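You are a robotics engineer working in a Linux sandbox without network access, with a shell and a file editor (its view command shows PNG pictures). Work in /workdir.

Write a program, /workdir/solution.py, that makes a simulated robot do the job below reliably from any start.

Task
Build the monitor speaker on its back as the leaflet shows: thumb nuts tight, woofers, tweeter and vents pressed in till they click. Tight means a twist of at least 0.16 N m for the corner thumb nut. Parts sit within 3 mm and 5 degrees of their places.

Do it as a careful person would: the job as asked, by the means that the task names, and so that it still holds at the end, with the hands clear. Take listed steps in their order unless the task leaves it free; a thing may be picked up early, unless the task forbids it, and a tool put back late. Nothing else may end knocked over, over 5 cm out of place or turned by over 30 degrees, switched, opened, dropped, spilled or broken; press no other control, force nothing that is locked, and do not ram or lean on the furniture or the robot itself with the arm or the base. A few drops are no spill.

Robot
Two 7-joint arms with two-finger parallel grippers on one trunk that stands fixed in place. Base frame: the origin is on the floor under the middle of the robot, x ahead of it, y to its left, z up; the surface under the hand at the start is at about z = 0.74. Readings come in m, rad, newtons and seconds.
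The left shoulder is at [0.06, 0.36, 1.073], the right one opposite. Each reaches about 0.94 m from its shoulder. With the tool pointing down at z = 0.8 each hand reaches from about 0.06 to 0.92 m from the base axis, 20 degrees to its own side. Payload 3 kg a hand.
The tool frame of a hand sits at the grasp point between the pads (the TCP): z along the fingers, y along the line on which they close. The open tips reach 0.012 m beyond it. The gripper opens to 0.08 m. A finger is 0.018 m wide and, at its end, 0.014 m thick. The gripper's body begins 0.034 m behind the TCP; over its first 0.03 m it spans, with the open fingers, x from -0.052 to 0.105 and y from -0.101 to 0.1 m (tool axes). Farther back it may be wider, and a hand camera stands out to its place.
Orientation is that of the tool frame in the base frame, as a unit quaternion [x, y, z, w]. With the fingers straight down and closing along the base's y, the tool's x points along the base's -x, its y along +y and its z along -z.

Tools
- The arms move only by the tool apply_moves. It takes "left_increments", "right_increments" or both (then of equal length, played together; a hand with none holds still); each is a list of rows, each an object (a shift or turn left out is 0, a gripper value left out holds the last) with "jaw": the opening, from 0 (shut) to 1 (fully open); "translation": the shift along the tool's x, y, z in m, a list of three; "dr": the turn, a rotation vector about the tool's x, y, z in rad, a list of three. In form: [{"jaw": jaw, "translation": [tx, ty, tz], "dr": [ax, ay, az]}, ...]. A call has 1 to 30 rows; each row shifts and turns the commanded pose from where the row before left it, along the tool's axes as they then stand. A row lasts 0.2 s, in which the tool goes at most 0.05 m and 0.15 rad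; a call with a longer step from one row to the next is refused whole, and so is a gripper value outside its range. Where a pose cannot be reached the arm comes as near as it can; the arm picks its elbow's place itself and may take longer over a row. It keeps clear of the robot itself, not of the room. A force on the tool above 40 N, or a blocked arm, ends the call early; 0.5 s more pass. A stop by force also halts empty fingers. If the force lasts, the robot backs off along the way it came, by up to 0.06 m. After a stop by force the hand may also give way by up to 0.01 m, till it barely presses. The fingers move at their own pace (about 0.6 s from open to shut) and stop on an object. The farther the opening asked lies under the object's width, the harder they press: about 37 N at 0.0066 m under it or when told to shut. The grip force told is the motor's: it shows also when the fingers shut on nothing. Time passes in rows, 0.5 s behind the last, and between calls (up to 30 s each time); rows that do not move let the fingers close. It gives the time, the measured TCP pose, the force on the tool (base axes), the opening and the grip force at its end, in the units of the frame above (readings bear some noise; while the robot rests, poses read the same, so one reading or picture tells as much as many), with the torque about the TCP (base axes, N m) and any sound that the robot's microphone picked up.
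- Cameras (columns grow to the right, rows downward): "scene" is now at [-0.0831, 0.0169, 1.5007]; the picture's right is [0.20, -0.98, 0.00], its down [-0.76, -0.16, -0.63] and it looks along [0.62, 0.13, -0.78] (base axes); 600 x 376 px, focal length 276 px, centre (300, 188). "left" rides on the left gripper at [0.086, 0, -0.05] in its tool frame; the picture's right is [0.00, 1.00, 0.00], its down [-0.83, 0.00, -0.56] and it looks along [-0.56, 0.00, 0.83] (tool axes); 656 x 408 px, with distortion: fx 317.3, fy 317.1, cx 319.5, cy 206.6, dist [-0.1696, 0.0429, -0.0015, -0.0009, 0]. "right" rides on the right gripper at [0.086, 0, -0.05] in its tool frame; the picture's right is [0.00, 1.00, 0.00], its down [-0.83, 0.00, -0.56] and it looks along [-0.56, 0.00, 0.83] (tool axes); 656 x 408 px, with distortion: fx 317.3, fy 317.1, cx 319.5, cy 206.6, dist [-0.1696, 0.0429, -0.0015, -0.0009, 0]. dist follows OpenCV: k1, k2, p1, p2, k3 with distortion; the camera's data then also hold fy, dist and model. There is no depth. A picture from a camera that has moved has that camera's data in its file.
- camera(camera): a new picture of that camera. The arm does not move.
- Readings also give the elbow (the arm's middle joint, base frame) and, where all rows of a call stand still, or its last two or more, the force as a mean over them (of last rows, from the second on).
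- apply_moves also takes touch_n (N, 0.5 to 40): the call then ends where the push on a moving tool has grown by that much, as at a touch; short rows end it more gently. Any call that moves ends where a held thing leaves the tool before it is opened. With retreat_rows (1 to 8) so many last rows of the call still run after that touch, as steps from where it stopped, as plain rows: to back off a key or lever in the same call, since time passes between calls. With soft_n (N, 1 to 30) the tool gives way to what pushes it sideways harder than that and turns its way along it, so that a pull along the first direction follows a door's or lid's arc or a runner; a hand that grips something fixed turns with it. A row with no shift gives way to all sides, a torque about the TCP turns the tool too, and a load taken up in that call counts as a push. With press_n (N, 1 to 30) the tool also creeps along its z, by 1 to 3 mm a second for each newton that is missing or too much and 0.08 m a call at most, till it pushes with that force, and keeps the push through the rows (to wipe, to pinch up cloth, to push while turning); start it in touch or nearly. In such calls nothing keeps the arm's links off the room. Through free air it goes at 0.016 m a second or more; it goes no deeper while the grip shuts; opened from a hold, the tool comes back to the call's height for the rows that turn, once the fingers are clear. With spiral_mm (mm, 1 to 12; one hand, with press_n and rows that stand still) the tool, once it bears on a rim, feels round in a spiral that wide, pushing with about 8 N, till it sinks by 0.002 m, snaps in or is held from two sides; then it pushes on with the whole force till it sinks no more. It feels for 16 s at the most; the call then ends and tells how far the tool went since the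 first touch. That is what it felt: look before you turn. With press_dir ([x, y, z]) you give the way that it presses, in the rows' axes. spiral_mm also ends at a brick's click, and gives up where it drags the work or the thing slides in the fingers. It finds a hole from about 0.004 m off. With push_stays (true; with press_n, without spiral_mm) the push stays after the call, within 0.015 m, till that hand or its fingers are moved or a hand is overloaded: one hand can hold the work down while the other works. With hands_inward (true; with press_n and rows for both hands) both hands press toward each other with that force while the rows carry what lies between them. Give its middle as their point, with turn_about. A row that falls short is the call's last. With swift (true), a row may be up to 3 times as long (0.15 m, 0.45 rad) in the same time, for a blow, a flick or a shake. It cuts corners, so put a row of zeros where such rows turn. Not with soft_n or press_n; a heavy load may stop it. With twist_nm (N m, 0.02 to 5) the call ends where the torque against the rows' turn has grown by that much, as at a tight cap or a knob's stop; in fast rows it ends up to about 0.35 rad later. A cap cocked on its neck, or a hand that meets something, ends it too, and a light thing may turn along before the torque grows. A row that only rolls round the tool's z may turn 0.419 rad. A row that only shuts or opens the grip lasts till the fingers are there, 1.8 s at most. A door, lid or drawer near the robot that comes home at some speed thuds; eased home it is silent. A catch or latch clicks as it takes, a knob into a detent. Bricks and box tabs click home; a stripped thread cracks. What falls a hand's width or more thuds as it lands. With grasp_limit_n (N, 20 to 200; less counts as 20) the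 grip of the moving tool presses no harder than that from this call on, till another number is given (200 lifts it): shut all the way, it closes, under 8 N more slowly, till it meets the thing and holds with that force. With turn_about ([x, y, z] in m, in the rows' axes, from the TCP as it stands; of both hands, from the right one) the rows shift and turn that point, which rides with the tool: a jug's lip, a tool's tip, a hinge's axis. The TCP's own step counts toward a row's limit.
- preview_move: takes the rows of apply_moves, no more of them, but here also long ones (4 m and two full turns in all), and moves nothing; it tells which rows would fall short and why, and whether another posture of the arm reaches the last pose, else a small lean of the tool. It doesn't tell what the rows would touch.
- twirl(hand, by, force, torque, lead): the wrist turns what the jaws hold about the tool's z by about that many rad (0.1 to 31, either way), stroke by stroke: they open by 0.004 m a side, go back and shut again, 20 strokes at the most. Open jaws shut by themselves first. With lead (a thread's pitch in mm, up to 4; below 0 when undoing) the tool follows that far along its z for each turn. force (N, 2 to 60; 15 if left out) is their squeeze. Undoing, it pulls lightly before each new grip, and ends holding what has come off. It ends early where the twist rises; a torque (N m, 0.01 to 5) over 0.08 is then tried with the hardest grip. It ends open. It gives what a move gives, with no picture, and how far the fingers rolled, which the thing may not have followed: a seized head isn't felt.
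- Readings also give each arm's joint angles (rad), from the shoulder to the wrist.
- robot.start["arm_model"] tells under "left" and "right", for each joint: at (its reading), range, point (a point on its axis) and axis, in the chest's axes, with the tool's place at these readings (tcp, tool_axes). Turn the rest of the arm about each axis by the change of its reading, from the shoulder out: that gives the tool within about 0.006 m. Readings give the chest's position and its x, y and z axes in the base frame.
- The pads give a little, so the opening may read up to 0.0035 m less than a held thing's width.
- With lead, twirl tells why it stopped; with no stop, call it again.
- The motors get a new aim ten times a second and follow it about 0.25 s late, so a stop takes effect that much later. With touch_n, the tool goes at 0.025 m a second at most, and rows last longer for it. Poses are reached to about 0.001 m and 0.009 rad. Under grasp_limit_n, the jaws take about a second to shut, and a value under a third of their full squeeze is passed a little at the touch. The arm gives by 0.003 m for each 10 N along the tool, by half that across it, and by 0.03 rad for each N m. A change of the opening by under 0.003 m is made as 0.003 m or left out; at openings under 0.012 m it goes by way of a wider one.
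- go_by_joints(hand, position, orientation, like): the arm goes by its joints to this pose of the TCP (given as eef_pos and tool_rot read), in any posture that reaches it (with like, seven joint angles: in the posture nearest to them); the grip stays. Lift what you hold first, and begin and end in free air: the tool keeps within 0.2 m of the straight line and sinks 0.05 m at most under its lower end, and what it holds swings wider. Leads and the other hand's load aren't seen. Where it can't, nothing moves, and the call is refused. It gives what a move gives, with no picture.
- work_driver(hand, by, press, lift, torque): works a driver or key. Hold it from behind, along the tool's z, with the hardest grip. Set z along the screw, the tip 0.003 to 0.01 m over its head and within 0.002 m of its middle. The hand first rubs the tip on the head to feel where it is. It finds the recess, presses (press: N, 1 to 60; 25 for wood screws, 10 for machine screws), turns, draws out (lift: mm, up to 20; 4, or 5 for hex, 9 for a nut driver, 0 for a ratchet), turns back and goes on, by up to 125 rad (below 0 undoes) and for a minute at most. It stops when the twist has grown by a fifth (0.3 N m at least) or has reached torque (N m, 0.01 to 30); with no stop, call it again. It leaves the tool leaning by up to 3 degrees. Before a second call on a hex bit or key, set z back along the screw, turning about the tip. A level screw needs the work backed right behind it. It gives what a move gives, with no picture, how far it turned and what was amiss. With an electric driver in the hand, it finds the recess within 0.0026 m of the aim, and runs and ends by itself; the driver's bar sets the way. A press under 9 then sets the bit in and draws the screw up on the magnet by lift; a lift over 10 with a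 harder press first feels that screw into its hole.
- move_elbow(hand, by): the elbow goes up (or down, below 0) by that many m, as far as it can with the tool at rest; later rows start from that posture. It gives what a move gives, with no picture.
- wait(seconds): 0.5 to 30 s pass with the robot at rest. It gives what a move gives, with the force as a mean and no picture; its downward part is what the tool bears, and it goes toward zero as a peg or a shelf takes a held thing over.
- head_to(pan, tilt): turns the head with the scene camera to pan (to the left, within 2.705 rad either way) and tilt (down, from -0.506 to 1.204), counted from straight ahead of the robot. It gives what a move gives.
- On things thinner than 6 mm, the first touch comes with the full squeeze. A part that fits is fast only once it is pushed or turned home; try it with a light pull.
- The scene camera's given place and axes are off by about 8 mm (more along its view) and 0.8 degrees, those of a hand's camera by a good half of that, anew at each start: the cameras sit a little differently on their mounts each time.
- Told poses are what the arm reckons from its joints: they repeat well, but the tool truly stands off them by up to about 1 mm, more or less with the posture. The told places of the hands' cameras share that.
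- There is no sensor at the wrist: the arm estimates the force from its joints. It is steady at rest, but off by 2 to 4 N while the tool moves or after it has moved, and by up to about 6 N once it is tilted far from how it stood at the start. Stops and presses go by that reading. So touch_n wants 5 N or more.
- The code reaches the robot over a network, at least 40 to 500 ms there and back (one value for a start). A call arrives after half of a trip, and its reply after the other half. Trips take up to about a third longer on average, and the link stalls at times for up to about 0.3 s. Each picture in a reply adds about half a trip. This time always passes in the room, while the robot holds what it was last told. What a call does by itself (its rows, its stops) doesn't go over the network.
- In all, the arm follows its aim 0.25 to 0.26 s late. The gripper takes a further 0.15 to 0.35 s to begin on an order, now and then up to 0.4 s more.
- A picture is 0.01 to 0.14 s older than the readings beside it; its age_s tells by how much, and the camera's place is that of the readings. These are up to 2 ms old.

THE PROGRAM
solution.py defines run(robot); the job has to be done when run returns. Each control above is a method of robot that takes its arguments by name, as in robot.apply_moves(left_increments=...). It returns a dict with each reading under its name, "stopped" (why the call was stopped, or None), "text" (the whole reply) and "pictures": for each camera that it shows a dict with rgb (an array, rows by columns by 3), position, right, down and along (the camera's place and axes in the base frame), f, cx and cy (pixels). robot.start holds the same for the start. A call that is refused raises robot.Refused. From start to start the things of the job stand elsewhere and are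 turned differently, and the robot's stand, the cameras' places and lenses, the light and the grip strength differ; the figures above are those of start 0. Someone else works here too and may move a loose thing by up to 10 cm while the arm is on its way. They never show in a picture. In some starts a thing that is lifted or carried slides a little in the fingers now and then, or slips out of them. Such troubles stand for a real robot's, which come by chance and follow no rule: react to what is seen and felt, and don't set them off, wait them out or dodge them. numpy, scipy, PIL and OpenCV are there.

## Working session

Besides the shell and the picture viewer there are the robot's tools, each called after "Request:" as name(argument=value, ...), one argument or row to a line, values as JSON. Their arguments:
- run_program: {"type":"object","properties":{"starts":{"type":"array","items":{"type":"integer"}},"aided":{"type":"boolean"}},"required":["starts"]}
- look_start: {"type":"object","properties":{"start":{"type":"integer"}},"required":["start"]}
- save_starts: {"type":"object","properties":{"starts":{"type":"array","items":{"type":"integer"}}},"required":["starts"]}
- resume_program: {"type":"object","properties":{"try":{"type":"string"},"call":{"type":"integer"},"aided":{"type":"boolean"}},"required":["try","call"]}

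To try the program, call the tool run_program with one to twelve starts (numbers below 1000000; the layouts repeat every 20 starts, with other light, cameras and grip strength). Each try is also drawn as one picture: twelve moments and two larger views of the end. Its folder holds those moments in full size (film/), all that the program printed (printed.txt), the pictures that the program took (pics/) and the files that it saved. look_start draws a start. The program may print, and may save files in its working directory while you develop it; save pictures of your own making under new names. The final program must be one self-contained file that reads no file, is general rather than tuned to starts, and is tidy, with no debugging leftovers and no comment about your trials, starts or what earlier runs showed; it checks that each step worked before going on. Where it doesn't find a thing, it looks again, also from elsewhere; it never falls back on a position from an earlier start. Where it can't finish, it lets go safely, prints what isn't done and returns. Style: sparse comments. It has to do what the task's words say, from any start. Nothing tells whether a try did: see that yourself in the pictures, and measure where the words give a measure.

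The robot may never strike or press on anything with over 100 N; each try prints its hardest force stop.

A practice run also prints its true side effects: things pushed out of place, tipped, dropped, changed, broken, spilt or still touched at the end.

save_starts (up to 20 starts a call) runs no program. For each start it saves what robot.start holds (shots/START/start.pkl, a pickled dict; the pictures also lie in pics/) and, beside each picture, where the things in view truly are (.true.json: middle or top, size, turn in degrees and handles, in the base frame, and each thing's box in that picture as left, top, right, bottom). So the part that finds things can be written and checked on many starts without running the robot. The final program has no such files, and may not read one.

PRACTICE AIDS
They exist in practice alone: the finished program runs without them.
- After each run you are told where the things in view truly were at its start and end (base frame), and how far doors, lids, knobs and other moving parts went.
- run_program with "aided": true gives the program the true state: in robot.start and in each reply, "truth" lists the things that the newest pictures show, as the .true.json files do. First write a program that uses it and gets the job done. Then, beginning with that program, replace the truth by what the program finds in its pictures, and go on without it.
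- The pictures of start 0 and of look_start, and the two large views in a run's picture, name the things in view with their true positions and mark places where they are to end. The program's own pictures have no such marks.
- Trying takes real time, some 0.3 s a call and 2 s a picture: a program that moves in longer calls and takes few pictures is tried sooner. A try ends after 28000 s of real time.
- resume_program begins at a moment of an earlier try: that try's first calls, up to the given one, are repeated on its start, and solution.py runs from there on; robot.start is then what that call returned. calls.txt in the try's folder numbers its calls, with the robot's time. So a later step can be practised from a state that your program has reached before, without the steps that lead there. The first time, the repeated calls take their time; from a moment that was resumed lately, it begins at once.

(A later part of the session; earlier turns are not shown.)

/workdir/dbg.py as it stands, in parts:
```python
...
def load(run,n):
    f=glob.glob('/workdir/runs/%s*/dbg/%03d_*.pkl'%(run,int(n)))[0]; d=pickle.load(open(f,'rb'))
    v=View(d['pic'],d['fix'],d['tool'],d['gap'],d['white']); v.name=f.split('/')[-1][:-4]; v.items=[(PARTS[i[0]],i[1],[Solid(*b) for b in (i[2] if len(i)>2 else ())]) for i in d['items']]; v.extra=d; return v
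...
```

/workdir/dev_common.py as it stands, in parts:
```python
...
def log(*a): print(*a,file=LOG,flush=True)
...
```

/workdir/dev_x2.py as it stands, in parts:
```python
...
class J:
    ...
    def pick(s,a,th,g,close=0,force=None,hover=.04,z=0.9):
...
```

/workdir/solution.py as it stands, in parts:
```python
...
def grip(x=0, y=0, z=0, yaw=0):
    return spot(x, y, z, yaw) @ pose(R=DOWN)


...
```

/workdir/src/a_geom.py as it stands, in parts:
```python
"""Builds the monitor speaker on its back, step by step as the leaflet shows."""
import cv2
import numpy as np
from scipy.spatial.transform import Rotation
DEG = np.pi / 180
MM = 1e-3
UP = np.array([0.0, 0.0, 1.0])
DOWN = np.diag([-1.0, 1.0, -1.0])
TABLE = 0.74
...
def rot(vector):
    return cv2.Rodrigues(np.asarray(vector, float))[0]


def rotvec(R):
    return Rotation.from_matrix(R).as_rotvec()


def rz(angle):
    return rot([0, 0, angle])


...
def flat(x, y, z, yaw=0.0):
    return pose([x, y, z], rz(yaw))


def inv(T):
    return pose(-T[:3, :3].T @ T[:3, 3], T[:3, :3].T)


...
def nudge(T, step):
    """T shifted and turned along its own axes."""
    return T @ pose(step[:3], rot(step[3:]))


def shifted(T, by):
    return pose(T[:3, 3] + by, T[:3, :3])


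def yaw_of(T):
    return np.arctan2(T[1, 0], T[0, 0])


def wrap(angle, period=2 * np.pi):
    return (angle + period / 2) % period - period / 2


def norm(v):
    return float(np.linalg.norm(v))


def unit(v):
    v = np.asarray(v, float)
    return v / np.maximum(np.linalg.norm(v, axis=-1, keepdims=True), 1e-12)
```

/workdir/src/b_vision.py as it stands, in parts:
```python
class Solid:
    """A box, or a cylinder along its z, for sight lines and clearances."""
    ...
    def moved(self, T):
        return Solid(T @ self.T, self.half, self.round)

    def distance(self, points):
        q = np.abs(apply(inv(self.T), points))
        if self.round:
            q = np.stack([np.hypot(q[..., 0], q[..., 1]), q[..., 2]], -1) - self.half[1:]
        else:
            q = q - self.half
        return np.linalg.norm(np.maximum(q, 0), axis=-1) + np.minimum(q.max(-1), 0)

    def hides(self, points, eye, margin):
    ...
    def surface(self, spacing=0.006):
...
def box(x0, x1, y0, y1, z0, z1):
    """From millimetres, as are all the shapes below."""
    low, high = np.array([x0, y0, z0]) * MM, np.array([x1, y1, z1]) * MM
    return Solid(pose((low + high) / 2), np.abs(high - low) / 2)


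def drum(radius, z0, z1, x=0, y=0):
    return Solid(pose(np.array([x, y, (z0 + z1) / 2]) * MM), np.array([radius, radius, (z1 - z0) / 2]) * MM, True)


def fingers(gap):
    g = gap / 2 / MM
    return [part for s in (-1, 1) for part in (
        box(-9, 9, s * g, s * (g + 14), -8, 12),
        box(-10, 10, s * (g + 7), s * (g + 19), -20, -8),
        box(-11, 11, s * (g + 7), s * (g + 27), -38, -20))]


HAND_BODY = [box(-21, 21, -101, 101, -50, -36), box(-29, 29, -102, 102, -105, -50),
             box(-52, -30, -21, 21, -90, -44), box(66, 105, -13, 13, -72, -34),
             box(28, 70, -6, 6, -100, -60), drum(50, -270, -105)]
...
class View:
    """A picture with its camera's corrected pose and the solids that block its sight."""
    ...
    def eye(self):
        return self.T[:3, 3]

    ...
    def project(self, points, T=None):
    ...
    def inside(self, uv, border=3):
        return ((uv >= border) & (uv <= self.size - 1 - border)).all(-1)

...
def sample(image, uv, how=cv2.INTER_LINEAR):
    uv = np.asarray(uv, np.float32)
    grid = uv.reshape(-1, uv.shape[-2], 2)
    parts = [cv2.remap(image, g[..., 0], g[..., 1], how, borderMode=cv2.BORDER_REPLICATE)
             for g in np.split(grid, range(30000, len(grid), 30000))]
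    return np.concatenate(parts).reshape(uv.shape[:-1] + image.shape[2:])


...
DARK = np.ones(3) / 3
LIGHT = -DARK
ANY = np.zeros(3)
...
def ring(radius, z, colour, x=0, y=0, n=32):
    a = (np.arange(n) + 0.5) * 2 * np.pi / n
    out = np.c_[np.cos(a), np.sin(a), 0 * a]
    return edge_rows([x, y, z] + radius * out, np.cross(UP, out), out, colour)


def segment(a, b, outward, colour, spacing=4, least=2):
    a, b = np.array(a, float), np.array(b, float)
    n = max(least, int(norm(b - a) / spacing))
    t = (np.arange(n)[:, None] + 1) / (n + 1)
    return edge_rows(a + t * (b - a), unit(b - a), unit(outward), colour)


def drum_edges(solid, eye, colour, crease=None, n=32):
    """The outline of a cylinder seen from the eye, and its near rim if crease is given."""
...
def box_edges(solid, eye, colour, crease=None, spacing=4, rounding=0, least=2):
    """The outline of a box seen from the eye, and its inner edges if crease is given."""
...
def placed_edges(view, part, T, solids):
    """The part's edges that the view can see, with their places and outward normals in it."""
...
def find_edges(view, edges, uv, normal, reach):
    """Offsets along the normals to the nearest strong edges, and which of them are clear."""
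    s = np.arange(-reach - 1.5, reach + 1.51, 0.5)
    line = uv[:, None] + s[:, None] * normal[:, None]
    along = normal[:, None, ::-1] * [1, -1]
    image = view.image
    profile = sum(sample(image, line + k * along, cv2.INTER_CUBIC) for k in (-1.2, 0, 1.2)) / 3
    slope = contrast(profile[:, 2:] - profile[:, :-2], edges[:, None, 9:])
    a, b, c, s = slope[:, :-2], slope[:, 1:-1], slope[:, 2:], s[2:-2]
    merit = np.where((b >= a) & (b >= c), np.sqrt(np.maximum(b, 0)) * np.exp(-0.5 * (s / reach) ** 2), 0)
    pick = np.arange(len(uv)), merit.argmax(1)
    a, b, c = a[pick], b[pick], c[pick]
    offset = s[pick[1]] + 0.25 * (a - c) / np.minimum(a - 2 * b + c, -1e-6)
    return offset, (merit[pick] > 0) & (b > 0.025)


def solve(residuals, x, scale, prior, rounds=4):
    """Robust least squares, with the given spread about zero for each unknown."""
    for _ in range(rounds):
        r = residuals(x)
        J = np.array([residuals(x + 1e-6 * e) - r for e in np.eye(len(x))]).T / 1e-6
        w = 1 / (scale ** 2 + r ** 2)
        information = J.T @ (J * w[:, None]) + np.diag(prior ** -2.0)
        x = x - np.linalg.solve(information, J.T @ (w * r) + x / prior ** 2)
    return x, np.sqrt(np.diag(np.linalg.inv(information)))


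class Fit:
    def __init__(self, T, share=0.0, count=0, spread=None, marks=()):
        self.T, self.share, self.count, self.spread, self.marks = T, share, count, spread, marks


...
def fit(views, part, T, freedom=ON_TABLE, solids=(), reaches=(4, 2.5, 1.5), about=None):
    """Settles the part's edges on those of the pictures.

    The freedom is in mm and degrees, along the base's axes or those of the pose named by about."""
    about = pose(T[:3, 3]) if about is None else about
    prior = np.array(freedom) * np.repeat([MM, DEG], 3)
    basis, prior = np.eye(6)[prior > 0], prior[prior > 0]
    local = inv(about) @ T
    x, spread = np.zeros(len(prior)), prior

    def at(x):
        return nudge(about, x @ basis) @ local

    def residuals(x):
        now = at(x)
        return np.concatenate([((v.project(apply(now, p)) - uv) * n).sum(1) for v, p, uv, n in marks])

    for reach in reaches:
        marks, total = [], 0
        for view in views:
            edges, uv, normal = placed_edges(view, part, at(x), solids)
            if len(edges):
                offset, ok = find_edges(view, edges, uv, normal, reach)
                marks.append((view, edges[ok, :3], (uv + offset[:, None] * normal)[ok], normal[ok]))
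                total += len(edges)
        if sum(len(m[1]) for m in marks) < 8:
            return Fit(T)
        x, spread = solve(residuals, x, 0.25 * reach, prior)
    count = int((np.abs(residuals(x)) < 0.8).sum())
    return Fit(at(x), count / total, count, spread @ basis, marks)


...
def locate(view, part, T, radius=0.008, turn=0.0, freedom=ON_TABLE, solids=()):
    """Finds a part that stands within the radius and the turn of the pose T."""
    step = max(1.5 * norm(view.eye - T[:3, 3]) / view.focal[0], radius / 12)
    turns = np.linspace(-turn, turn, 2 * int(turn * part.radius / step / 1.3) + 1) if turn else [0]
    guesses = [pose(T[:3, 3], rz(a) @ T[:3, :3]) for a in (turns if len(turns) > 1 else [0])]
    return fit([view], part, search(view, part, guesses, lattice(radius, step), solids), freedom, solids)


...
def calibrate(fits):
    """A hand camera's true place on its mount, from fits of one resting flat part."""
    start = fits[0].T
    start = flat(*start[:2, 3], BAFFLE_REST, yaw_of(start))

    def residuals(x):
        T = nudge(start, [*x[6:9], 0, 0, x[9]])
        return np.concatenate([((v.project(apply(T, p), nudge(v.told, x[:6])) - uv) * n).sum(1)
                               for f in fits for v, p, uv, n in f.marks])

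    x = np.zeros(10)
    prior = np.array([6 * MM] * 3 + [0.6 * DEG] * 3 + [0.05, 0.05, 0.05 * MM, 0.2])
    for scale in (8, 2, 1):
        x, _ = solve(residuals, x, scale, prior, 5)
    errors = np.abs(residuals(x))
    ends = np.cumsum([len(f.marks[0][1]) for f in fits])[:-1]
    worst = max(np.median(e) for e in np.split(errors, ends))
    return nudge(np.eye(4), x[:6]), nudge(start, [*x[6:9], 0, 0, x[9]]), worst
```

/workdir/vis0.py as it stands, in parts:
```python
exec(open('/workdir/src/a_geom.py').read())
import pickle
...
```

```bash
cd /workdir && cat > src/c_parts.py <<'E'


# ---------------------------------------------------------------- parts

CORNERS = [(a, b) for a in (-1, 1) for b in (-1, 1)]
BAFFLE_REST = TABLE + 23 * MM
FLOOR, POST_TOP, STUD_TOP, FACE = 14, 84, 105, 93
GREEN = np.array([1, -0.4, 0.3])
YELLOW = np.array([-0.8, -0.2, 0.3])
ORANGE = np.array([-1, 0, 0.5])


def spot(x=0, y=0, z=0, yaw=0):
    """A pose from millimetres and degrees."""
    return flat(x * MM, y * MM, z * MM, yaw * DEG)


class Grip:
    """Where the tool sits on a part, how wide the part is there and how wide the fingers come."""

    def __init__(self, T, width, opening):
        self.T, self.width, self.opening = T, width * MM, opening * MM

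    def at(self, T):
        return Grip(T, self.width / MM, self.opening / MM)


def from_above(width, opening, z, yaws=range(0, 360, 15), x=0, frame=np.eye(4)):
    return [Grip(frame @ spot(x, 0, z, yaw) @ pose(R=DOWN), width, opening) for yaw in yaws]


def top_edges(solid, eye, colour, crease, spacing):
    edges = box_edges(solid, eye, colour, crease, spacing)
    return edges[edges[:, 2] > solid.T[2, 3] + solid.half[2] - 1e-5]


def beyond(x, y, half_x, half_y):
    return np.maximum(np.abs(x) - half_x, np.abs(y) - half_y)


def between(value, low, high):
    return (low <= value) & (value <= high)


class Part:
    """Sizes are in mm about the middle of the part's underside.

    Its signs pair regions, seen from above at its level, with the tints that they have or lack.
    It meets its seat when it is rim above it, and is swayed (mm, mm, degrees) to find the way in."""
    rest, turns, least = spot(), range(0, 180, 10), 0.7
    symmetry, hover = (0, 180), 45
    force, squeeze_to = 200, 0
    in_hand = (4, 1, 4, 1, 6, 2)

    @property
    def body(self):
        return self.solids

    @cached_property
    def points(self):
        return np.vstack([solid.surface() for solid in self.body])


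class Round(Part):
    turns, symmetry = [0], range(0, 360, 15)
    in_hand = (4, 0.5, 4, 1, 6, 0)
    sway = (1, 1, 0)


class Frame(Part):
    name, radius, least = 'speaker frame', 0.13, 0.48
    base = box(-114.7, 114.7, -59.7, 59.7, 0, FLOOR)
    posts = [piece for a, b in CORNERS for piece in (
        box(a * 99.5, a * 108.5, b * 44.4, b * 54.5, FLOOR, POST_TOP),
        box(a * 94.4, a * 100.5, b * 39.3, b * 45.4, FLOOR, POST_TOP),
        box(a * 94.4, a * 99, b * 52.7, b * 54.5, FLOOR, POST_TOP),
        box(a * 107.7, a * 109.5, b * 39.3, b * 44, FLOOR, POST_TOP))]
    studs = [drum(2.85, POST_TOP, STUD_TOP - 0.5, 104 * a, 49 * b) for a, b in CORNERS]
    pins = [drum(2.4, FLOOR, 21.4, 17 * a, 28 * a) for a in (-1, 1)]
    ridges = [ridge for a, b in CORNERS for ridge in (
        box(63 * a - 17.7, 63 * a + 17.7, 31.6 * b - 1.95, 31.6 * b + 1.95, FLOOR, 18),
        box(63 * a + 28 * b - 1.95, 63 * a + 28 * b + 1.95, -17.7, 17.7, FLOOR, 18))]
    solids = posts + studs
    body = [base] + studs + [box(a * 94, a * 110, b * 39, b * 55, FLOOR, POST_TOP) for a, b in CORNERS]
    level, turns = FLOOR, range(0, 180, 5)

    def signs(self, x, y):
        out = beyond(x, y, 115, 60)
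        return [(out < -20, 'slate', True), (between(out, -12, 0), 'slate', True),
                (between(out, 2, 14), 'slate', False)]

    def edges(self, eye):
        return np.vstack([box_edges(self.base, eye, DARK, spacing=6)]
                         + [box_edges(ridge, eye, DARK, spacing=8) for ridge in self.ridges]
                         + [drum_edges(pin, eye, LIGHT, n=12) for pin in self.pins]
                         + [drum_edges(stud, eye, ANY, n=10) for stud in self.studs]
                         + [top_edges(post, eye, ANY, ANY, 3) for post in self.posts]
                         + [box_edges(post, eye, ANY, spacing=7) for post in self.posts])


class Crossover(Part):
    name, radius, level = 'crossover board', 0.045, 2
    solids = [box(-25, 25, -36, 36, 0, 1.5), drum(11.4, 0, 20.3), drum(13.4, 18.3, 20.3),
              drum(4.8, 0, 11.8, -13, 26), drum(4.8, 0, 11.8, 13, -26)]
    grips = from_above(26, 44, 22, (90, 270)) + from_above(26, 44, 25, (0, 180))
    rim, sway = 7.5, (0.9, 0.9, 1)

    def signs(self, x, y):
        out, r = beyond(x, y, 25, 36), np.hypot(x, y)
        return [((out < 0) & (r > 18), 'green', True), (r < 10, 'green', False),
                (between(out, 2, 10), 'green', False)]

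    def edges(self, eye):
        coil = ring(13.4, 20.3, np.array([-0.5, 1, 0]))
        return np.vstack([box_edges(self.solids[0], eye, GREEN, spacing=3), coil[coil[:, 6:8] @ eye[:2] < 0]]
                         + [ring(2.75, 1.5, -GREEN, 17 * a, 28 * a, 12) for a in (-1, 1)]
                         + [drum_edges(cap, eye, YELLOW, n=12) for cap in self.solids[3:]])


class Pad(Part):
    name, radius, level, least = 'damping pad', 0.037, 28, 0.6
    solids = [box(-22, 22, -26, 26, 2, 28)]
    body = [box(-24, 24, -28, 28, 0, 30)]
    grips = from_above(48, 68, 24, (90, 270)) + from_above(56, 76, 24, (0, 180))
    squeeze_to, in_hand = 0.8, (3, 0.3, 2, 0.3, 4, 0.5)

    def signs(self, x, y):
        out = beyond(x, y, 24, 28)
        return [(out < -10, 'felt', True), (between(out, -8, 0), 'felt', True),
                (between(out, 2, 10), 'felt', False), (between(out, 12, 22), 'felt', False)]

    def edges(self, eye):
        return box_edges(self.body[0], eye, ANY, spacing=3, rounding=4)


class Board(Part):
    grips, hover = from_above(6, 24, 65, (0, 180)), 115
    rim, sway, in_hand = 70, (0.4, 1.2, 0.3), (8, 0.2, 8, 0.1, 8, 0.1)

    def __init__(self, name, half):
        self.name, self.radius = name, half * MM
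        self.solids = [box(-half, half, -3, 3, 0, 70)]

    def edges(self, eye):
        return box_edges(self.solids[0], eye, ANY, ANY, 3, 1)


class Rack(Part):
    """With the boards that stand in its slots."""
    name, radius, level, turns, least = 'board rack', 0.12, 26, range(0, 180, 5), 0.5
    slots = [spot(0, 45, 8), spot(0, 0, 8), spot(-58, -45, 8), spot(58, -45, 8)]
    body = [box(-105, 105, -59.5, 59.5, 0, 26)]

    def __init__(self, boards):
        self.solids = ([box(-105, 105, -59.5, 59.5, 0, 8)]
                       + [box(-105, 105, y + 3.8 * s, y + 11.4 * s, 8, 25.5) for y in (-45, 0, 45) for s in (-1, 1)]
                       + [board.solids[0].moved(slot) for board, slot in boards])

    def signs(self, x, y):
        out = beyond(x, y, 105, 60)
        return [(out < -20, 'wood', True), (between(out, -12, 0), 'wood', True),
                (between(out, 4, 30), 'wood', False)]

    def edges(self, eye):
        return np.vstack([box_edges(solid, eye, ANY, ANY, 8) for solid in self.solids])


class Leaflet(Part):
    """It leans back from its front edge."""
    name, radius, level, turns = 'leaflet', 0.22, 0, range(-4, 5)
    solids = [box(-4, 2, -218, 218, 0, 310).moved(pose(R=rot([0, 26 * DEG, 0]))), box(0, 250, -250, 250, 0, 2)]

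    def signs(self, x, y):
        return [(beyond(x, y, 2, 208) < 0, 'step', True), (beyond(x - 50, y, 35, 200) < 0, 'print', True),
                (beyond(x, np.abs(y) - 230, 2, 16) < 0, 'step', False)]


class Baffle(Part):
    """Its origin is in its face. It is held by the web between two of its holes."""
    name, radius, level, turns, rest = 'front baffle', 0.13, 23, range(0, 180, 5), spot(z=23)
    solids = [box(-115, 115, -60, 60, -9, 0)]
    grips, hover = from_above(26, 36, 3, (90, 270), 25.5) + from_above(26, 36, 3, (90, 270), -25.5), 110
    rim, sway, in_hand = 21, (1, 1, 0.3), (4, 2, 4, 2, 6, 4)

    def signs(self, x, y):
        out, r = beyond(x, y, 115, 60), np.hypot(np.abs(x) - 62, y)
        return [((out < 0) & (r > 30) & (np.abs(x) > 20), 'cream', True), (r < 25, 'cream', False),
                (between(out, 2, 12), 'cream', False)]

    def edges(self, eye):
        rows = [ring(3.55, 0, DARK, 104 * a, 49 * b, 12) for a, b in CORNERS]
        rows.append(ring(17.05, 0, DARK))
        for s in (-1, 1):
            rows += [ring(27.05, 0, DARK, x=62 * s, n=48), ring(11.57, 0, DARK, y=36 * s, n=24),
                     segment([-112, 60 * s, 0], [112, 60 * s, 0], [0, s, 0], LIGHT, 8),
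                     segment([115 * s, -57, 0], [115 * s, 57, 0], [s, 0, 0], LIGHT, 8)]
        return np.vstack(rows)


class Nut(Round):
    name, radius, level = 'thumb nut', 0.012, 13.5
    solids = [drum(11.2, 0, 13.2)]
    grips = from_above(22, 38, 15.5)
    rim, start, pitch = 10.5, 4.5, 0.8

    def signs(self, x, y):
        r = np.hypot(x, y)
        return [(r < 2.5, 'pit', True), (between(r, 5, 9), 'steel', True), (between(r, 18, 24), 'bare', True)]

    def edges(self, eye):
        rim = drum_edges(self.solids[0], eye, ANY, ANY)
        return np.vstack([rim[rim[:, 2] > 13 * MM], ring(3.1, 13.75, DARK, n=16)])


class Tweeter(Round):
    """Like the vents and woofers, it is pushed home on its flange by fingertips so far apart."""
    name, radius, level = 'tweeter', 0.018, 23
    solids = [drum(17.8, 16.2, 22.9), drum(13.5, 0, 16.2)]
    grips = from_above(35.5, 52, 25)
    rim, top, apart = 16.2, 23, 22

    def signs(self, x, y):
        r = np.hypot(x, y)
        return [(between(r, 11, 17), 'black', True), (between(r, 20, 28), 'black', False)]

    def edges(self, eye):
        return drum_edges(self.solids[0], eye, DARK, n=40)


class Woofer(Round):
    name, radius, level = 'woofer', 0.03, 36
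    solids = [drum(29, 29.7, 36), drum(18, 0, 29.7)]
    grips = from_above(58, 76, 38)
    rim, top, apart = 29.7, 37.5, 48

    def signs(self, x, y):
        r = np.hypot(x, y)
        return [(between(r, 8, 19), 'wood', True), (between(r, 22, 28), 'black', True)]

    def edges(self, eye):
        return np.vstack([drum_edges(drum(29, 29.7, 37), eye, DARK, n=48), ring(20.63, 36.1, ORANGE, n=48)])


class Vent(Round):
    name, radius = 'bass vent', 0.02
    solids = [drum(12.1, 30, 37.7), drum(8.2, 0, 30)]
    grips = from_above(24, 42, 39)
    rim, top, apart = 30, 38, 10

    def edges(self, eye):
        tube = drum_edges(self.solids[1], eye, DARK, n=24)
        edges = np.vstack([tube[tube[:, 2] < 29.9 * MM], drum_edges(self.solids[0], eye, DARK)])
        behind = edges[:, :3] + 3 * (edges[:, :3] - eye)
        return edges[~np.any([solid.hides(behind, eye, -0.8 * MM) for solid in self.solids], 0)]


class LyingVent(Vent):
    """It is taken by its tube. Only the first grip leaves the flange free for the other hand."""
    level, turns = 12, range(0, 360, 15)
    rest = pose([0, 0, 11 * MM], rot([0, 82.5 * DEG, 0])) @ spot(z=-19)
    grips = from_above(16, 34, 14.5, (0, 180), -11, inv(rest))
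    in_hand = (3, 0.5, 3, 0, 5, 2)

    def signs(self, x, y):
        out = np.minimum(beyond(x, y, 19, 8), beyond(x - 15, y, 4, 12))
        return [(out < 0, 'black', True), (between(out, 2, 6), 'black', False),
                (between(out, 8, 14), 'black', False)]


LEAFLET, FRAME, CROSSOVER, PAD, BAFFLE = Leaflet(), Frame(), Crossover(), Pad(), Baffle()
LONG_BOARD, SHORT_BOARD = Board('long side board', 98), Board('short side board', 43.5)
NUT, TWEETER, VENT, LYING_VENT, WOOFER = Nut(), Tweeter(), Vent(), LyingVent(), Woofer()


class Seat:
    """A part's place on the frame."""

    def __init__(self, part, *place):
        self.part, self.T = part, spot(*place)


STEPS = [[Seat(CROSSOVER, 0, 0, FLOOR)],
         [Seat(PAD, 63 * s, 0, FLOOR) for s in (-1, 1)],
         [Seat(LONG_BOARD, 0, 49 * s, FLOOR) for s in (-1, 1)],
         [Seat(SHORT_BOARD, 104 * s, 0, FLOOR, 90) for s in (-1, 1)],
         [Seat(BAFFLE, 0, 0, FACE)],
         [Seat(NUT, 104 * a, 49 * b, FACE) for a, b in CORNERS],
         [Seat(TWEETER, 0, 0, FACE - TWEETER.rim)],
         [Seat(VENT, 0, 36 * s, FACE - VENT.rim) for s in (-1, 1)],
         [Seat(WOOFER, 62 * s, 0, FACE - WOOFER.rim) for s in (-1, 1)]]


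class Speaker(Part):
    """The frame with the seats filled so far. Once the baffle is on, it is known by that."""
    name, radius, turns = FRAME.name, FRAME.radius, FRAME.turns

    def __init__(self, filled=()):
        self.filled = list(filled)
        self.closed = any(seat.part is BAFFLE for seat in filled)
        self.added = [solid.moved(seat.T) for seat in filled for solid in seat.part.solids]
        self.solids = FRAME.solids + self.added
        self.level, self.least = (FACE, 0.6) if self.closed else (FLOOR, FRAME.least)

    @property
    def body(self):
        return FRAME.body + self.added

    def signs(self, x, y):
        if self.closed:
            return BAFFLE.signs(x, y)
        return [(beyond(x, y, 115, 60) < 0, 'bare', False), FRAME.signs(x, y)[2]] if self.filled else FRAME.signs(x, y)

    def edges(self, eye):
        if not self.closed:
            return FRAME.edges(eye)
        edges = BAFFLE.edges(eye)
        edges[:, 2] += FACE * MM
        for solid in self.added:
            if solid.round:
                edges = edges[solid.distance(edges[:, :3]) > 1.5 * MM]
        return edges
E
python - <<'E'
s=open('/workdir/src/a_geom.py').read()
s=s.replace('import cv2\n','from functools import cached_property\n\nimport cv2\n')
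s=s.replace('''def yaw_of(T):''','''def raised(T, height):
    return shifted(T, height * UP)


def offset(a, b):
    """The shift and the turn that lead from pose a to pose b, along a's axes."""
    step = inv(a) @ b
    return np.r_[step[:3, 3], rotvec(step[:3, :3])]


def tilt_of(T):
    return np.arccos(np.clip(abs(T[2, 2]), 0, 1))


def yaw_of(T):''')
open('/workdir/src/a_geom.py','w').write(s)
s=open('/workdir/src/b_vision.py').read()
s=s.replace("offset = s[pick[1]]","shift = s[pick[1]]").replace("return offset, (merit","return shift, (merit").replace("offset, ok = find_edges","shift, ok = find_edges").replace("(uv + offset[:, None] * normal)","(uv + shift[:, None] * normal)")
s=s.replace('''    turns = np.linspace(-turn, turn, 2 * int(turn * part.radius / step / 1.3) + 1) if turn else [0]
    guesses = [pose(T[:3, 3], rz(a) @ T[:3, :3]) for a in (turns if len(turns) > 1 else [0])]
''','''    n = int(turn * part.radius / step / 1.3)
    guesses = [pose(T[:3, 3], rz(a) @ T[:3, :3]) for a in np.arange(-n, n + 1) * turn / max(n, 1)]
''')
s=s.replace('''    def __init__(self, T, share=0.0, count=0, spread=None, marks=()):
        self.T, self.share, self.count, self.spread, self.marks = T, share, count, spread, marks
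''','''    """A pose, with the share and the count of the part's visible edge points that agree with it."""

    def __init__(self, T, share=0.0, count=0, marks=()):
        self.T, self.share, self.count, self.marks = T, share, count, marks

    def shows(self, part):
        return self.share >= part.least and self.count >= 12
''')
s=s.replace("    return x, np.sqrt(np.diag(np.linalg.inv(information)))\n","    return x\n").replace("x, spread = np.zeros(len(prior)), prior","x = np.zeros(len(prior))").replace("x, spread = solve(","x = solve(").replace("count, spread @ basis, marks)","count, marks)").replace("x, _ = solve(","x = solve(")
open('/workdir/src/b_vision.py','w').write(s)
E
cat > src/d_find.py <<'E'


# ---------------------------------------------------------------- finding things

def ramp(value, zero, one):
    return np.clip((value - zero) / (one - zero), 0, 1)


class Thing:
    """A part and where it is. A board also has its slot in the rack."""

    def __init__(self, part, T, slot=None):
        self.part, self.T, self.slot = part, T, slot

    @property
    def p(self):
        return self.T[:3, 3]

    @property
    def body(self):
        return [solid.moved(self.T) for solid in self.part.body]

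    @property
    def solids(self):
        return [solid.moved(self.T) for solid in self.part.solids]


class Plan:
    """Pictures merged into maps of the table from above, without what the solids cover."""
    CELL = 2 * MM

    def __init__(self, views, solids=(), middle=(0.6, 0), half=(0.4, 0.62)):
        self.views, self.solids = views, list(solids)
        self.X, self.Y = np.meshgrid(*[m + np.arange(-h, h, self.CELL) for m, h in zip(middle, half)], indexing='ij')
        self.masks = [self.unblocked(view) for view in views]

    def unblocked(self, view):
        mask = np.ones(view.rgb.shape[:2], np.uint8)
        for solid in view.blockers + self.solids:
            points = Solid(solid.T, solid.half + 3 * MM, solid.round).surface(0.015)
            uv = view.project(points[(points - view.eye) @ view.T[:3, 2] > 0.02])
            if len(uv) > 2:
                cv2.fillConvexPoly(mask, cv2.convexHull(np.round(uv).astype(np.int32)), 0)
        return mask

    def tints(self, level):
        """Which cells are seen at that height, and how far each of them has each tint."""
        points = np.dstack([self.X, self.Y, np.full(self.X.shape, TABLE + level * MM)])
        total, weights = np.zeros(points.shape), np.zeros(self.X.shape)
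        for view, mask in zip(self.views, self.masks):
            uv = view.project(points)
            seen = view.inside(uv) & (sample(mask, uv, cv2.INTER_NEAREST) > 0)
            weight = seen / ((points - view.eye) ** 2).sum(-1) ** 5
            total += sample(cv2.GaussianBlur(view.image, (0, 0), 0.7), uv) * weight[..., None]
            weights += weight
        seen = weights > 0
        total[~seen], weights[~seen] = 1, 1
        r, g, b = np.log(np.maximum(total / weights[..., None], 0.02)).astype(np.float32).transpose(2, 0, 1)
        light, warm, green = (r + g + b) / 3, r - b, g - (r + b) / 2
        grey = ramp(np.abs(warm), 0.4, 0.2) * ramp(green, 0.25, 0.12)
        paper = cv2.blur(light + 2 * np.clip(warm, -0.2, 0.2), (5, 1))
        detail = cv2.blur(np.abs(light - cv2.GaussianBlur(light, (0, 0), 3)), (9, 9))
        return seen, {
            'step': ramp(np.roll(paper, -2, 0) - np.roll(paper, 2, 0), 0.02, 0.15),
            'print': ramp(detail, 0.015, 0.05),
            'slate': grey * ramp(light, -0.25, -0.45),
            'black': grey * ramp(light, -0.45, -0.75),
            'steel': grey * ramp(light, -0.6, -0.3) * ramp(warm, 0.15, 0.05),
            'bare': ramp(np.abs(warm), 0.2, 0.1) * ramp(np.abs(green), 0.2, 0.1)
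            * ramp(light, -0.7, -0.5) * ramp(light, 0.45, 0.3),
            'pit': ramp(cv2.GaussianBlur(light, (0, 0), 2) - light, 0.03, 0.3),
            'felt': ramp(warm, 0.02, 0.09) * ramp(warm, 0.4, 0.3) * ramp(light, -0.25, -0.05),
            'cream': ramp(warm, 0.04, 0.12) * ramp(warm, 0.5, 0.35) * ramp(light, -0.05, 0.15),
            'wood': ramp(warm, 0.1, 0.3) * ramp(green, 0.35, 0.2) * np.maximum(ramp(light, 0.1, -0.1), warm > 0.5),
            'green': ramp(green, 0.12, 0.28)}

    def matches(self, part, count):
        """The scores and poses at which the maps look most like the part, the best first."""
        seen, tints = self.tints(part.level)
        n = int((part.radius + 0.035) / self.CELL)
        a, b = np.mgrid[-n:n + 1, -n:n + 1] * self.CELL / MM
        best, best_turn = np.zeros(self.X.shape), np.zeros(self.X.shape)
        for turn in np.array(part.turns) * DEG:
            c, s, score = np.cos(turn), np.sin(turn), 1
            for region, tint, has in part.signs(c * a + s * b, c * b - s * a):
                found = np.where(seen, tints[tint] if has else 1 - tints[tint], 0.3 if has else 0.85)
                score = score * cv2.filter2D(found.astype(np.float32), -1, region / np.float32(region.sum()))
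            best_turn[score > best] = turn
            best = np.maximum(best, score)
        matches, least = [], max(0.2, 0.45 * best.max())
        while len(matches) < count and best.max() > least:
            i = np.unravel_index(best.argmax(), best.shape)
            matches.append((best[i], flat(self.X[i], self.Y[i], TABLE, best_turn[i]) @ part.rest))
            best[np.hypot(self.X - self.X[i], self.Y - self.Y[i]) < max(0.025, part.radius / 2)] = 0
        return matches

    def find(self, part, count=1):
        """The poses at which both the part's colours and its edges agree with the pictures."""
        found = []
        for score, T in self.matches(part, count + 2):
            halves = (0, 180) if isinstance(part, Rack) else (0,)
            best = max((self.confirm(part, T @ spot(yaw=a)) for a in halves), key=lambda f: f.share)
            if best.shows(part) and best.share * score ** 0.5 > 0.85 * part.least:
                found.append((best.share * score ** 0.5, best.T))
        poses = []
        for _, T in sorted(found, key=lambda f: -f[0]):
            if all(norm(T[:3, 3] - other[:3, 3]) > part.radius for other in poses):
                poses.append(T)
        return poses[:count]

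    def confirm(self, part, T):
        def sight(view):
            return len(placed_edges(view, part, T, self.solids)[0]) / norm(view.eye - T[:3, 3]) ** 1.5

        views = sorted(self.views, key=sight, reverse=True)[:2]
        turn = 1.2 * (part.turns[1] - part.turns[0]) * DEG if len(part.turns) > 1 else 0
        return max((locate(view, part, T, 0.005 + 0.12 * part.radius, turn, solids=self.solids) for view in views),
                   key=lambda f: f.share * f.count / (f.count + 15))

    def clutter(self):
        """Points on the tops of unknown things, and points of the table with the free room round each."""
        seen, tints = self.tints(12)
        other = cv2.morphologyEx((tints['bare'] < 0.5).astype(np.uint8), cv2.MORPH_OPEN, np.ones((3, 3))) > 0
        room = cv2.distanceTransform((seen & ~other).astype(np.uint8), cv2.DIST_L2, 5) * self.CELL
        tops = np.dstack([self.X, self.Y, np.full(self.X.shape, TABLE + 30 * MM)])
        return tops[::2, ::2][other[::2, ::2]], np.dstack([self.X, self.Y, room])[::10, ::10].reshape(-1, 3)
E
cat > src/e_arm.py <<'E'


# ---------------------------------------------------------------- arms

class Trouble(Exception):
    """A step went wrong."""


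def upright(p, yaw, lean=(0, 0, 0)):
    """Tool pose with the fingers down, turned by yaw and then leaned (base axes)."""
    return pose(p, rot(lean) @ rz(yaw) @ DOWN)


def yaw_and_lean(T):
    axis = np.cross(-UP, T[:3, 2])
    lean = unit(axis) * np.arctan2(norm(axis), -T[2, 2])
    return yaw_of(rot(-lean) @ T[:3, :3] @ DOWN), lean


def rows_through(poses):
    steps = [offset(a, b) for a, b in zip(poses, poses[1:])]
    return [{'translation': step[:3].tolist(), 'dr': step[3:].tolist()} for step in steps]


def swaying(sway, n, grow=1.0):
    """Small offsets of the tool that sweep the play of a part over its seat, from and to rest."""
    k = np.arange(1, n + 1)
    size = grow * np.minimum(1, np.minimum(k, n - k) / 3)
    periods = (6.5, 6.5, 10) if sway[0] == sway[1] else (11, 6, 8.5)
    x, y, turn = (size * a * np.sin(2 * np.pi * k / period + phase)
                  for a, period, phase in zip(sway, periods, (np.pi / 2, 0, 0)))
    return [spot(*values) for values in zip(x, y, 0 * k, turn)]


class Arm:
    REACH, INNER, WRIST, TOOL = 0.775, 0.26, 150 * DEG, 0.24

    def __init__(self, robot, readings, side):
        self.robot, self.readings, self.side = robot, readings, side
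        self.sign = 1 if side == 'left' else -1
        self.shoulder = np.array([0.06, 0.36 * self.sign])
        self.home = upright([0.35, 0.5 * self.sign, 1.05], 0)
        self.lens_fix, self.white = np.eye(4), None
        self.aim = self.pose
        self.load = self.grip = None

    def read(self, name):
        return self.readings[f'{self.side}_{name}']

    @property
    def pose(self):
        return pose(self.read('eef_pos'), Rotation.from_quat(self.read('tool_rot')).as_matrix())

    @property
    def gap(self):
        return self.read('finger_gap')

    @property
    def hand(self):
        return [solid.moved(self.pose) for solid in HAND_BODY + fingers(self.gap)]

    def over(self, goal):
        return self.pose[2, 3] - goal[2, 3]

    def holds(self, grip):
        return 0.6 * grip.width < self.gap < grip.width + 3 * MM and self.read('finger_force') > 1

    def call(self, control, **arguments):
        try:
            reply = getattr(self.robot, control)(**arguments)
        except self.robot.Refused as refusal:
            raise Trouble(f'{control} was refused: {refusal}')
        self.readings.update(reply)
        if self.load:
            self.load.T = self.pose @ inv(self.grip.T)
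            if not self.holds(self.grip):
                lost, self.load, self.aim = self.load, None, self.pose
                lost.T = None if lost.slot is not None else flat(*lost.p[:2], TABLE, yaw_of(lost.T)) @ lost.part.rest
                raise Trouble(f'the {lost.part.name} slipped out of the fingers')
        return reply

    def play(self, rows, **options):
        return self.call('apply_moves', **{self.side + '_increments': rows}, **options)

    def look(self):
        picture = self.call('camera', camera=self.side)['pictures'][self.side]
        return View(picture, self.lens_fix, self.pose, self.gap, self.white)

    def wrist_point(self, T):
        return T[:2, 3] - self.TOOL * T[:2, 2]

    def stretch(self, T):
        return norm(self.wrist_point(T) - self.shoulder) + 0.09 * tilt_of(T) ** 2

    def wrist(self, p, yaw):
        """The last joint's turn away from the middle of its range."""
        d = p[:2] - self.shoulder
        return wrap(yaw - np.arctan2(d[1], d[0]) + self.sign * 45 * DEG)

    def strain(self, T):
        """Small where the pose is easy for the arm, infinite where it is out of reach."""
        stretch, wrist = self.stretch(T), abs(self.wrist(T[:3, 3], yaw_and_lean(T)[0]))
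        if not self.INNER < stretch < self.REACH or wrist > self.WRIST:
            return np.inf
        return (wrist / self.WRIST) ** 2 + ramp(stretch, 0.68, self.REACH) + ramp(stretch, 0.32, self.INNER)

    def path(self, start, goal, step):
        """Poses from start to goal, turning the way round that the wrist allows."""
        (yaw0, lean0), (yaw1, lean1) = yaw_and_lean(start), yaw_and_lean(goal)
        p0, p1 = start[:3, 3], goal[:3, 3]
        turn = wrap(yaw1 - yaw0)
        if abs(turn) > 0.3 or norm(p1 - p0) > 0.05:
            swing = wrap(self.wrist(p0, 0) - self.wrist(p1, 0))
            turn = self.wrist(p1, yaw1) - self.wrist(p0, yaw0) + swing
        angle = abs(turn) + norm(lean1 - lean0)
        n = int(np.ceil(max(norm(p1 - p0) / step, angle / min(0.14, 10 * step), 1)))
        return [upright(p0 + t * (p1 - p0), yaw0 + t * turn, lean0 + t * (lean1 - lean0))
                for t in np.arange(1, n + 1) / n]

    def move(self, *goals, step=0.045, opening=None, **options):
        """Goes through the goals, and tells whether it got there without a stop."""
        poses = [self.aim]
        for goal in goals:
            poses += self.path(poses[-1], goal, step)
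        rows = rows_through(poses)
        if opening is not None:
            rows[0]['jaw'] = min(opening / 0.08, 1)
        for i in range(0, len(rows), 30):
            stopped = self.play(rows[i:i + 30], **options)['stopped']
            if stopped:
                break
        off = offset(poses[-1], self.pose)
        arrived = not stopped and norm(off[:3]) < 5 * MM and norm(off[3:]) < 0.03
        self.aim = poses[-1] if arrived else self.pose
        return arrived

    def go(self, *goals, **options):
        if not self.move(*goals, **options) and not self.move(goals[-1], step=0.02, touch_n=10):
            raise Trouble(f'the {self.side} arm did not get where it was sent')

    def settle(self, goal):
        """Goes to the goal and works off what the joints' friction leaves of the way."""
        self.go(goal, step=0.015)
        for _ in range(3):
            off = offset(goal, self.pose)
            if norm(off[:2]) < 0.45 * MM and abs(off[5]) < 0.004:
                break
            self.aim = nudge(goal, off / 2)
            self.go(goal)

    def lower(self, goal, force=7):
        """Goes down onto the goal, or until it touches. Gives the height that is left."""
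        for _ in range(3):
            before = self.over(goal)
            self.move(goal, step=0.005, touch_n=force)
            if not 2.5 * MM < self.over(goal) < before - 1 * MM:
                break
        return self.over(goal)

    def press(self, force, offsets, **options):
        reply = self.play(rows_through([np.eye(4), *offsets]), press_n=force, **options)
        self.aim = self.pose
        return reply

    def jaw(self, opening, **options):
        self.play([{'jaw': min(opening / 0.08, 1)}], **options)

    def take(self, thing, grip):
        self.jaw(grip.width * thing.part.squeeze_to, grasp_limit_n=thing.part.force)
        if not self.holds(grip):
            self.jaw(grip.opening)
            raise Trouble(f'the fingers missed the {thing.part.name}')
        x, _, z = offset(thing.T @ grip.T, self.pose)[:3]
        self.load, self.grip = thing, grip.at(nudge(grip.T, [x, 0, z, 0, 0, 0]))

    def release(self):
        thing, self.load = self.load, None
        self.jaw(self.grip.width + 10 * MM)
        return thing
E
```

```text
(no output)
```

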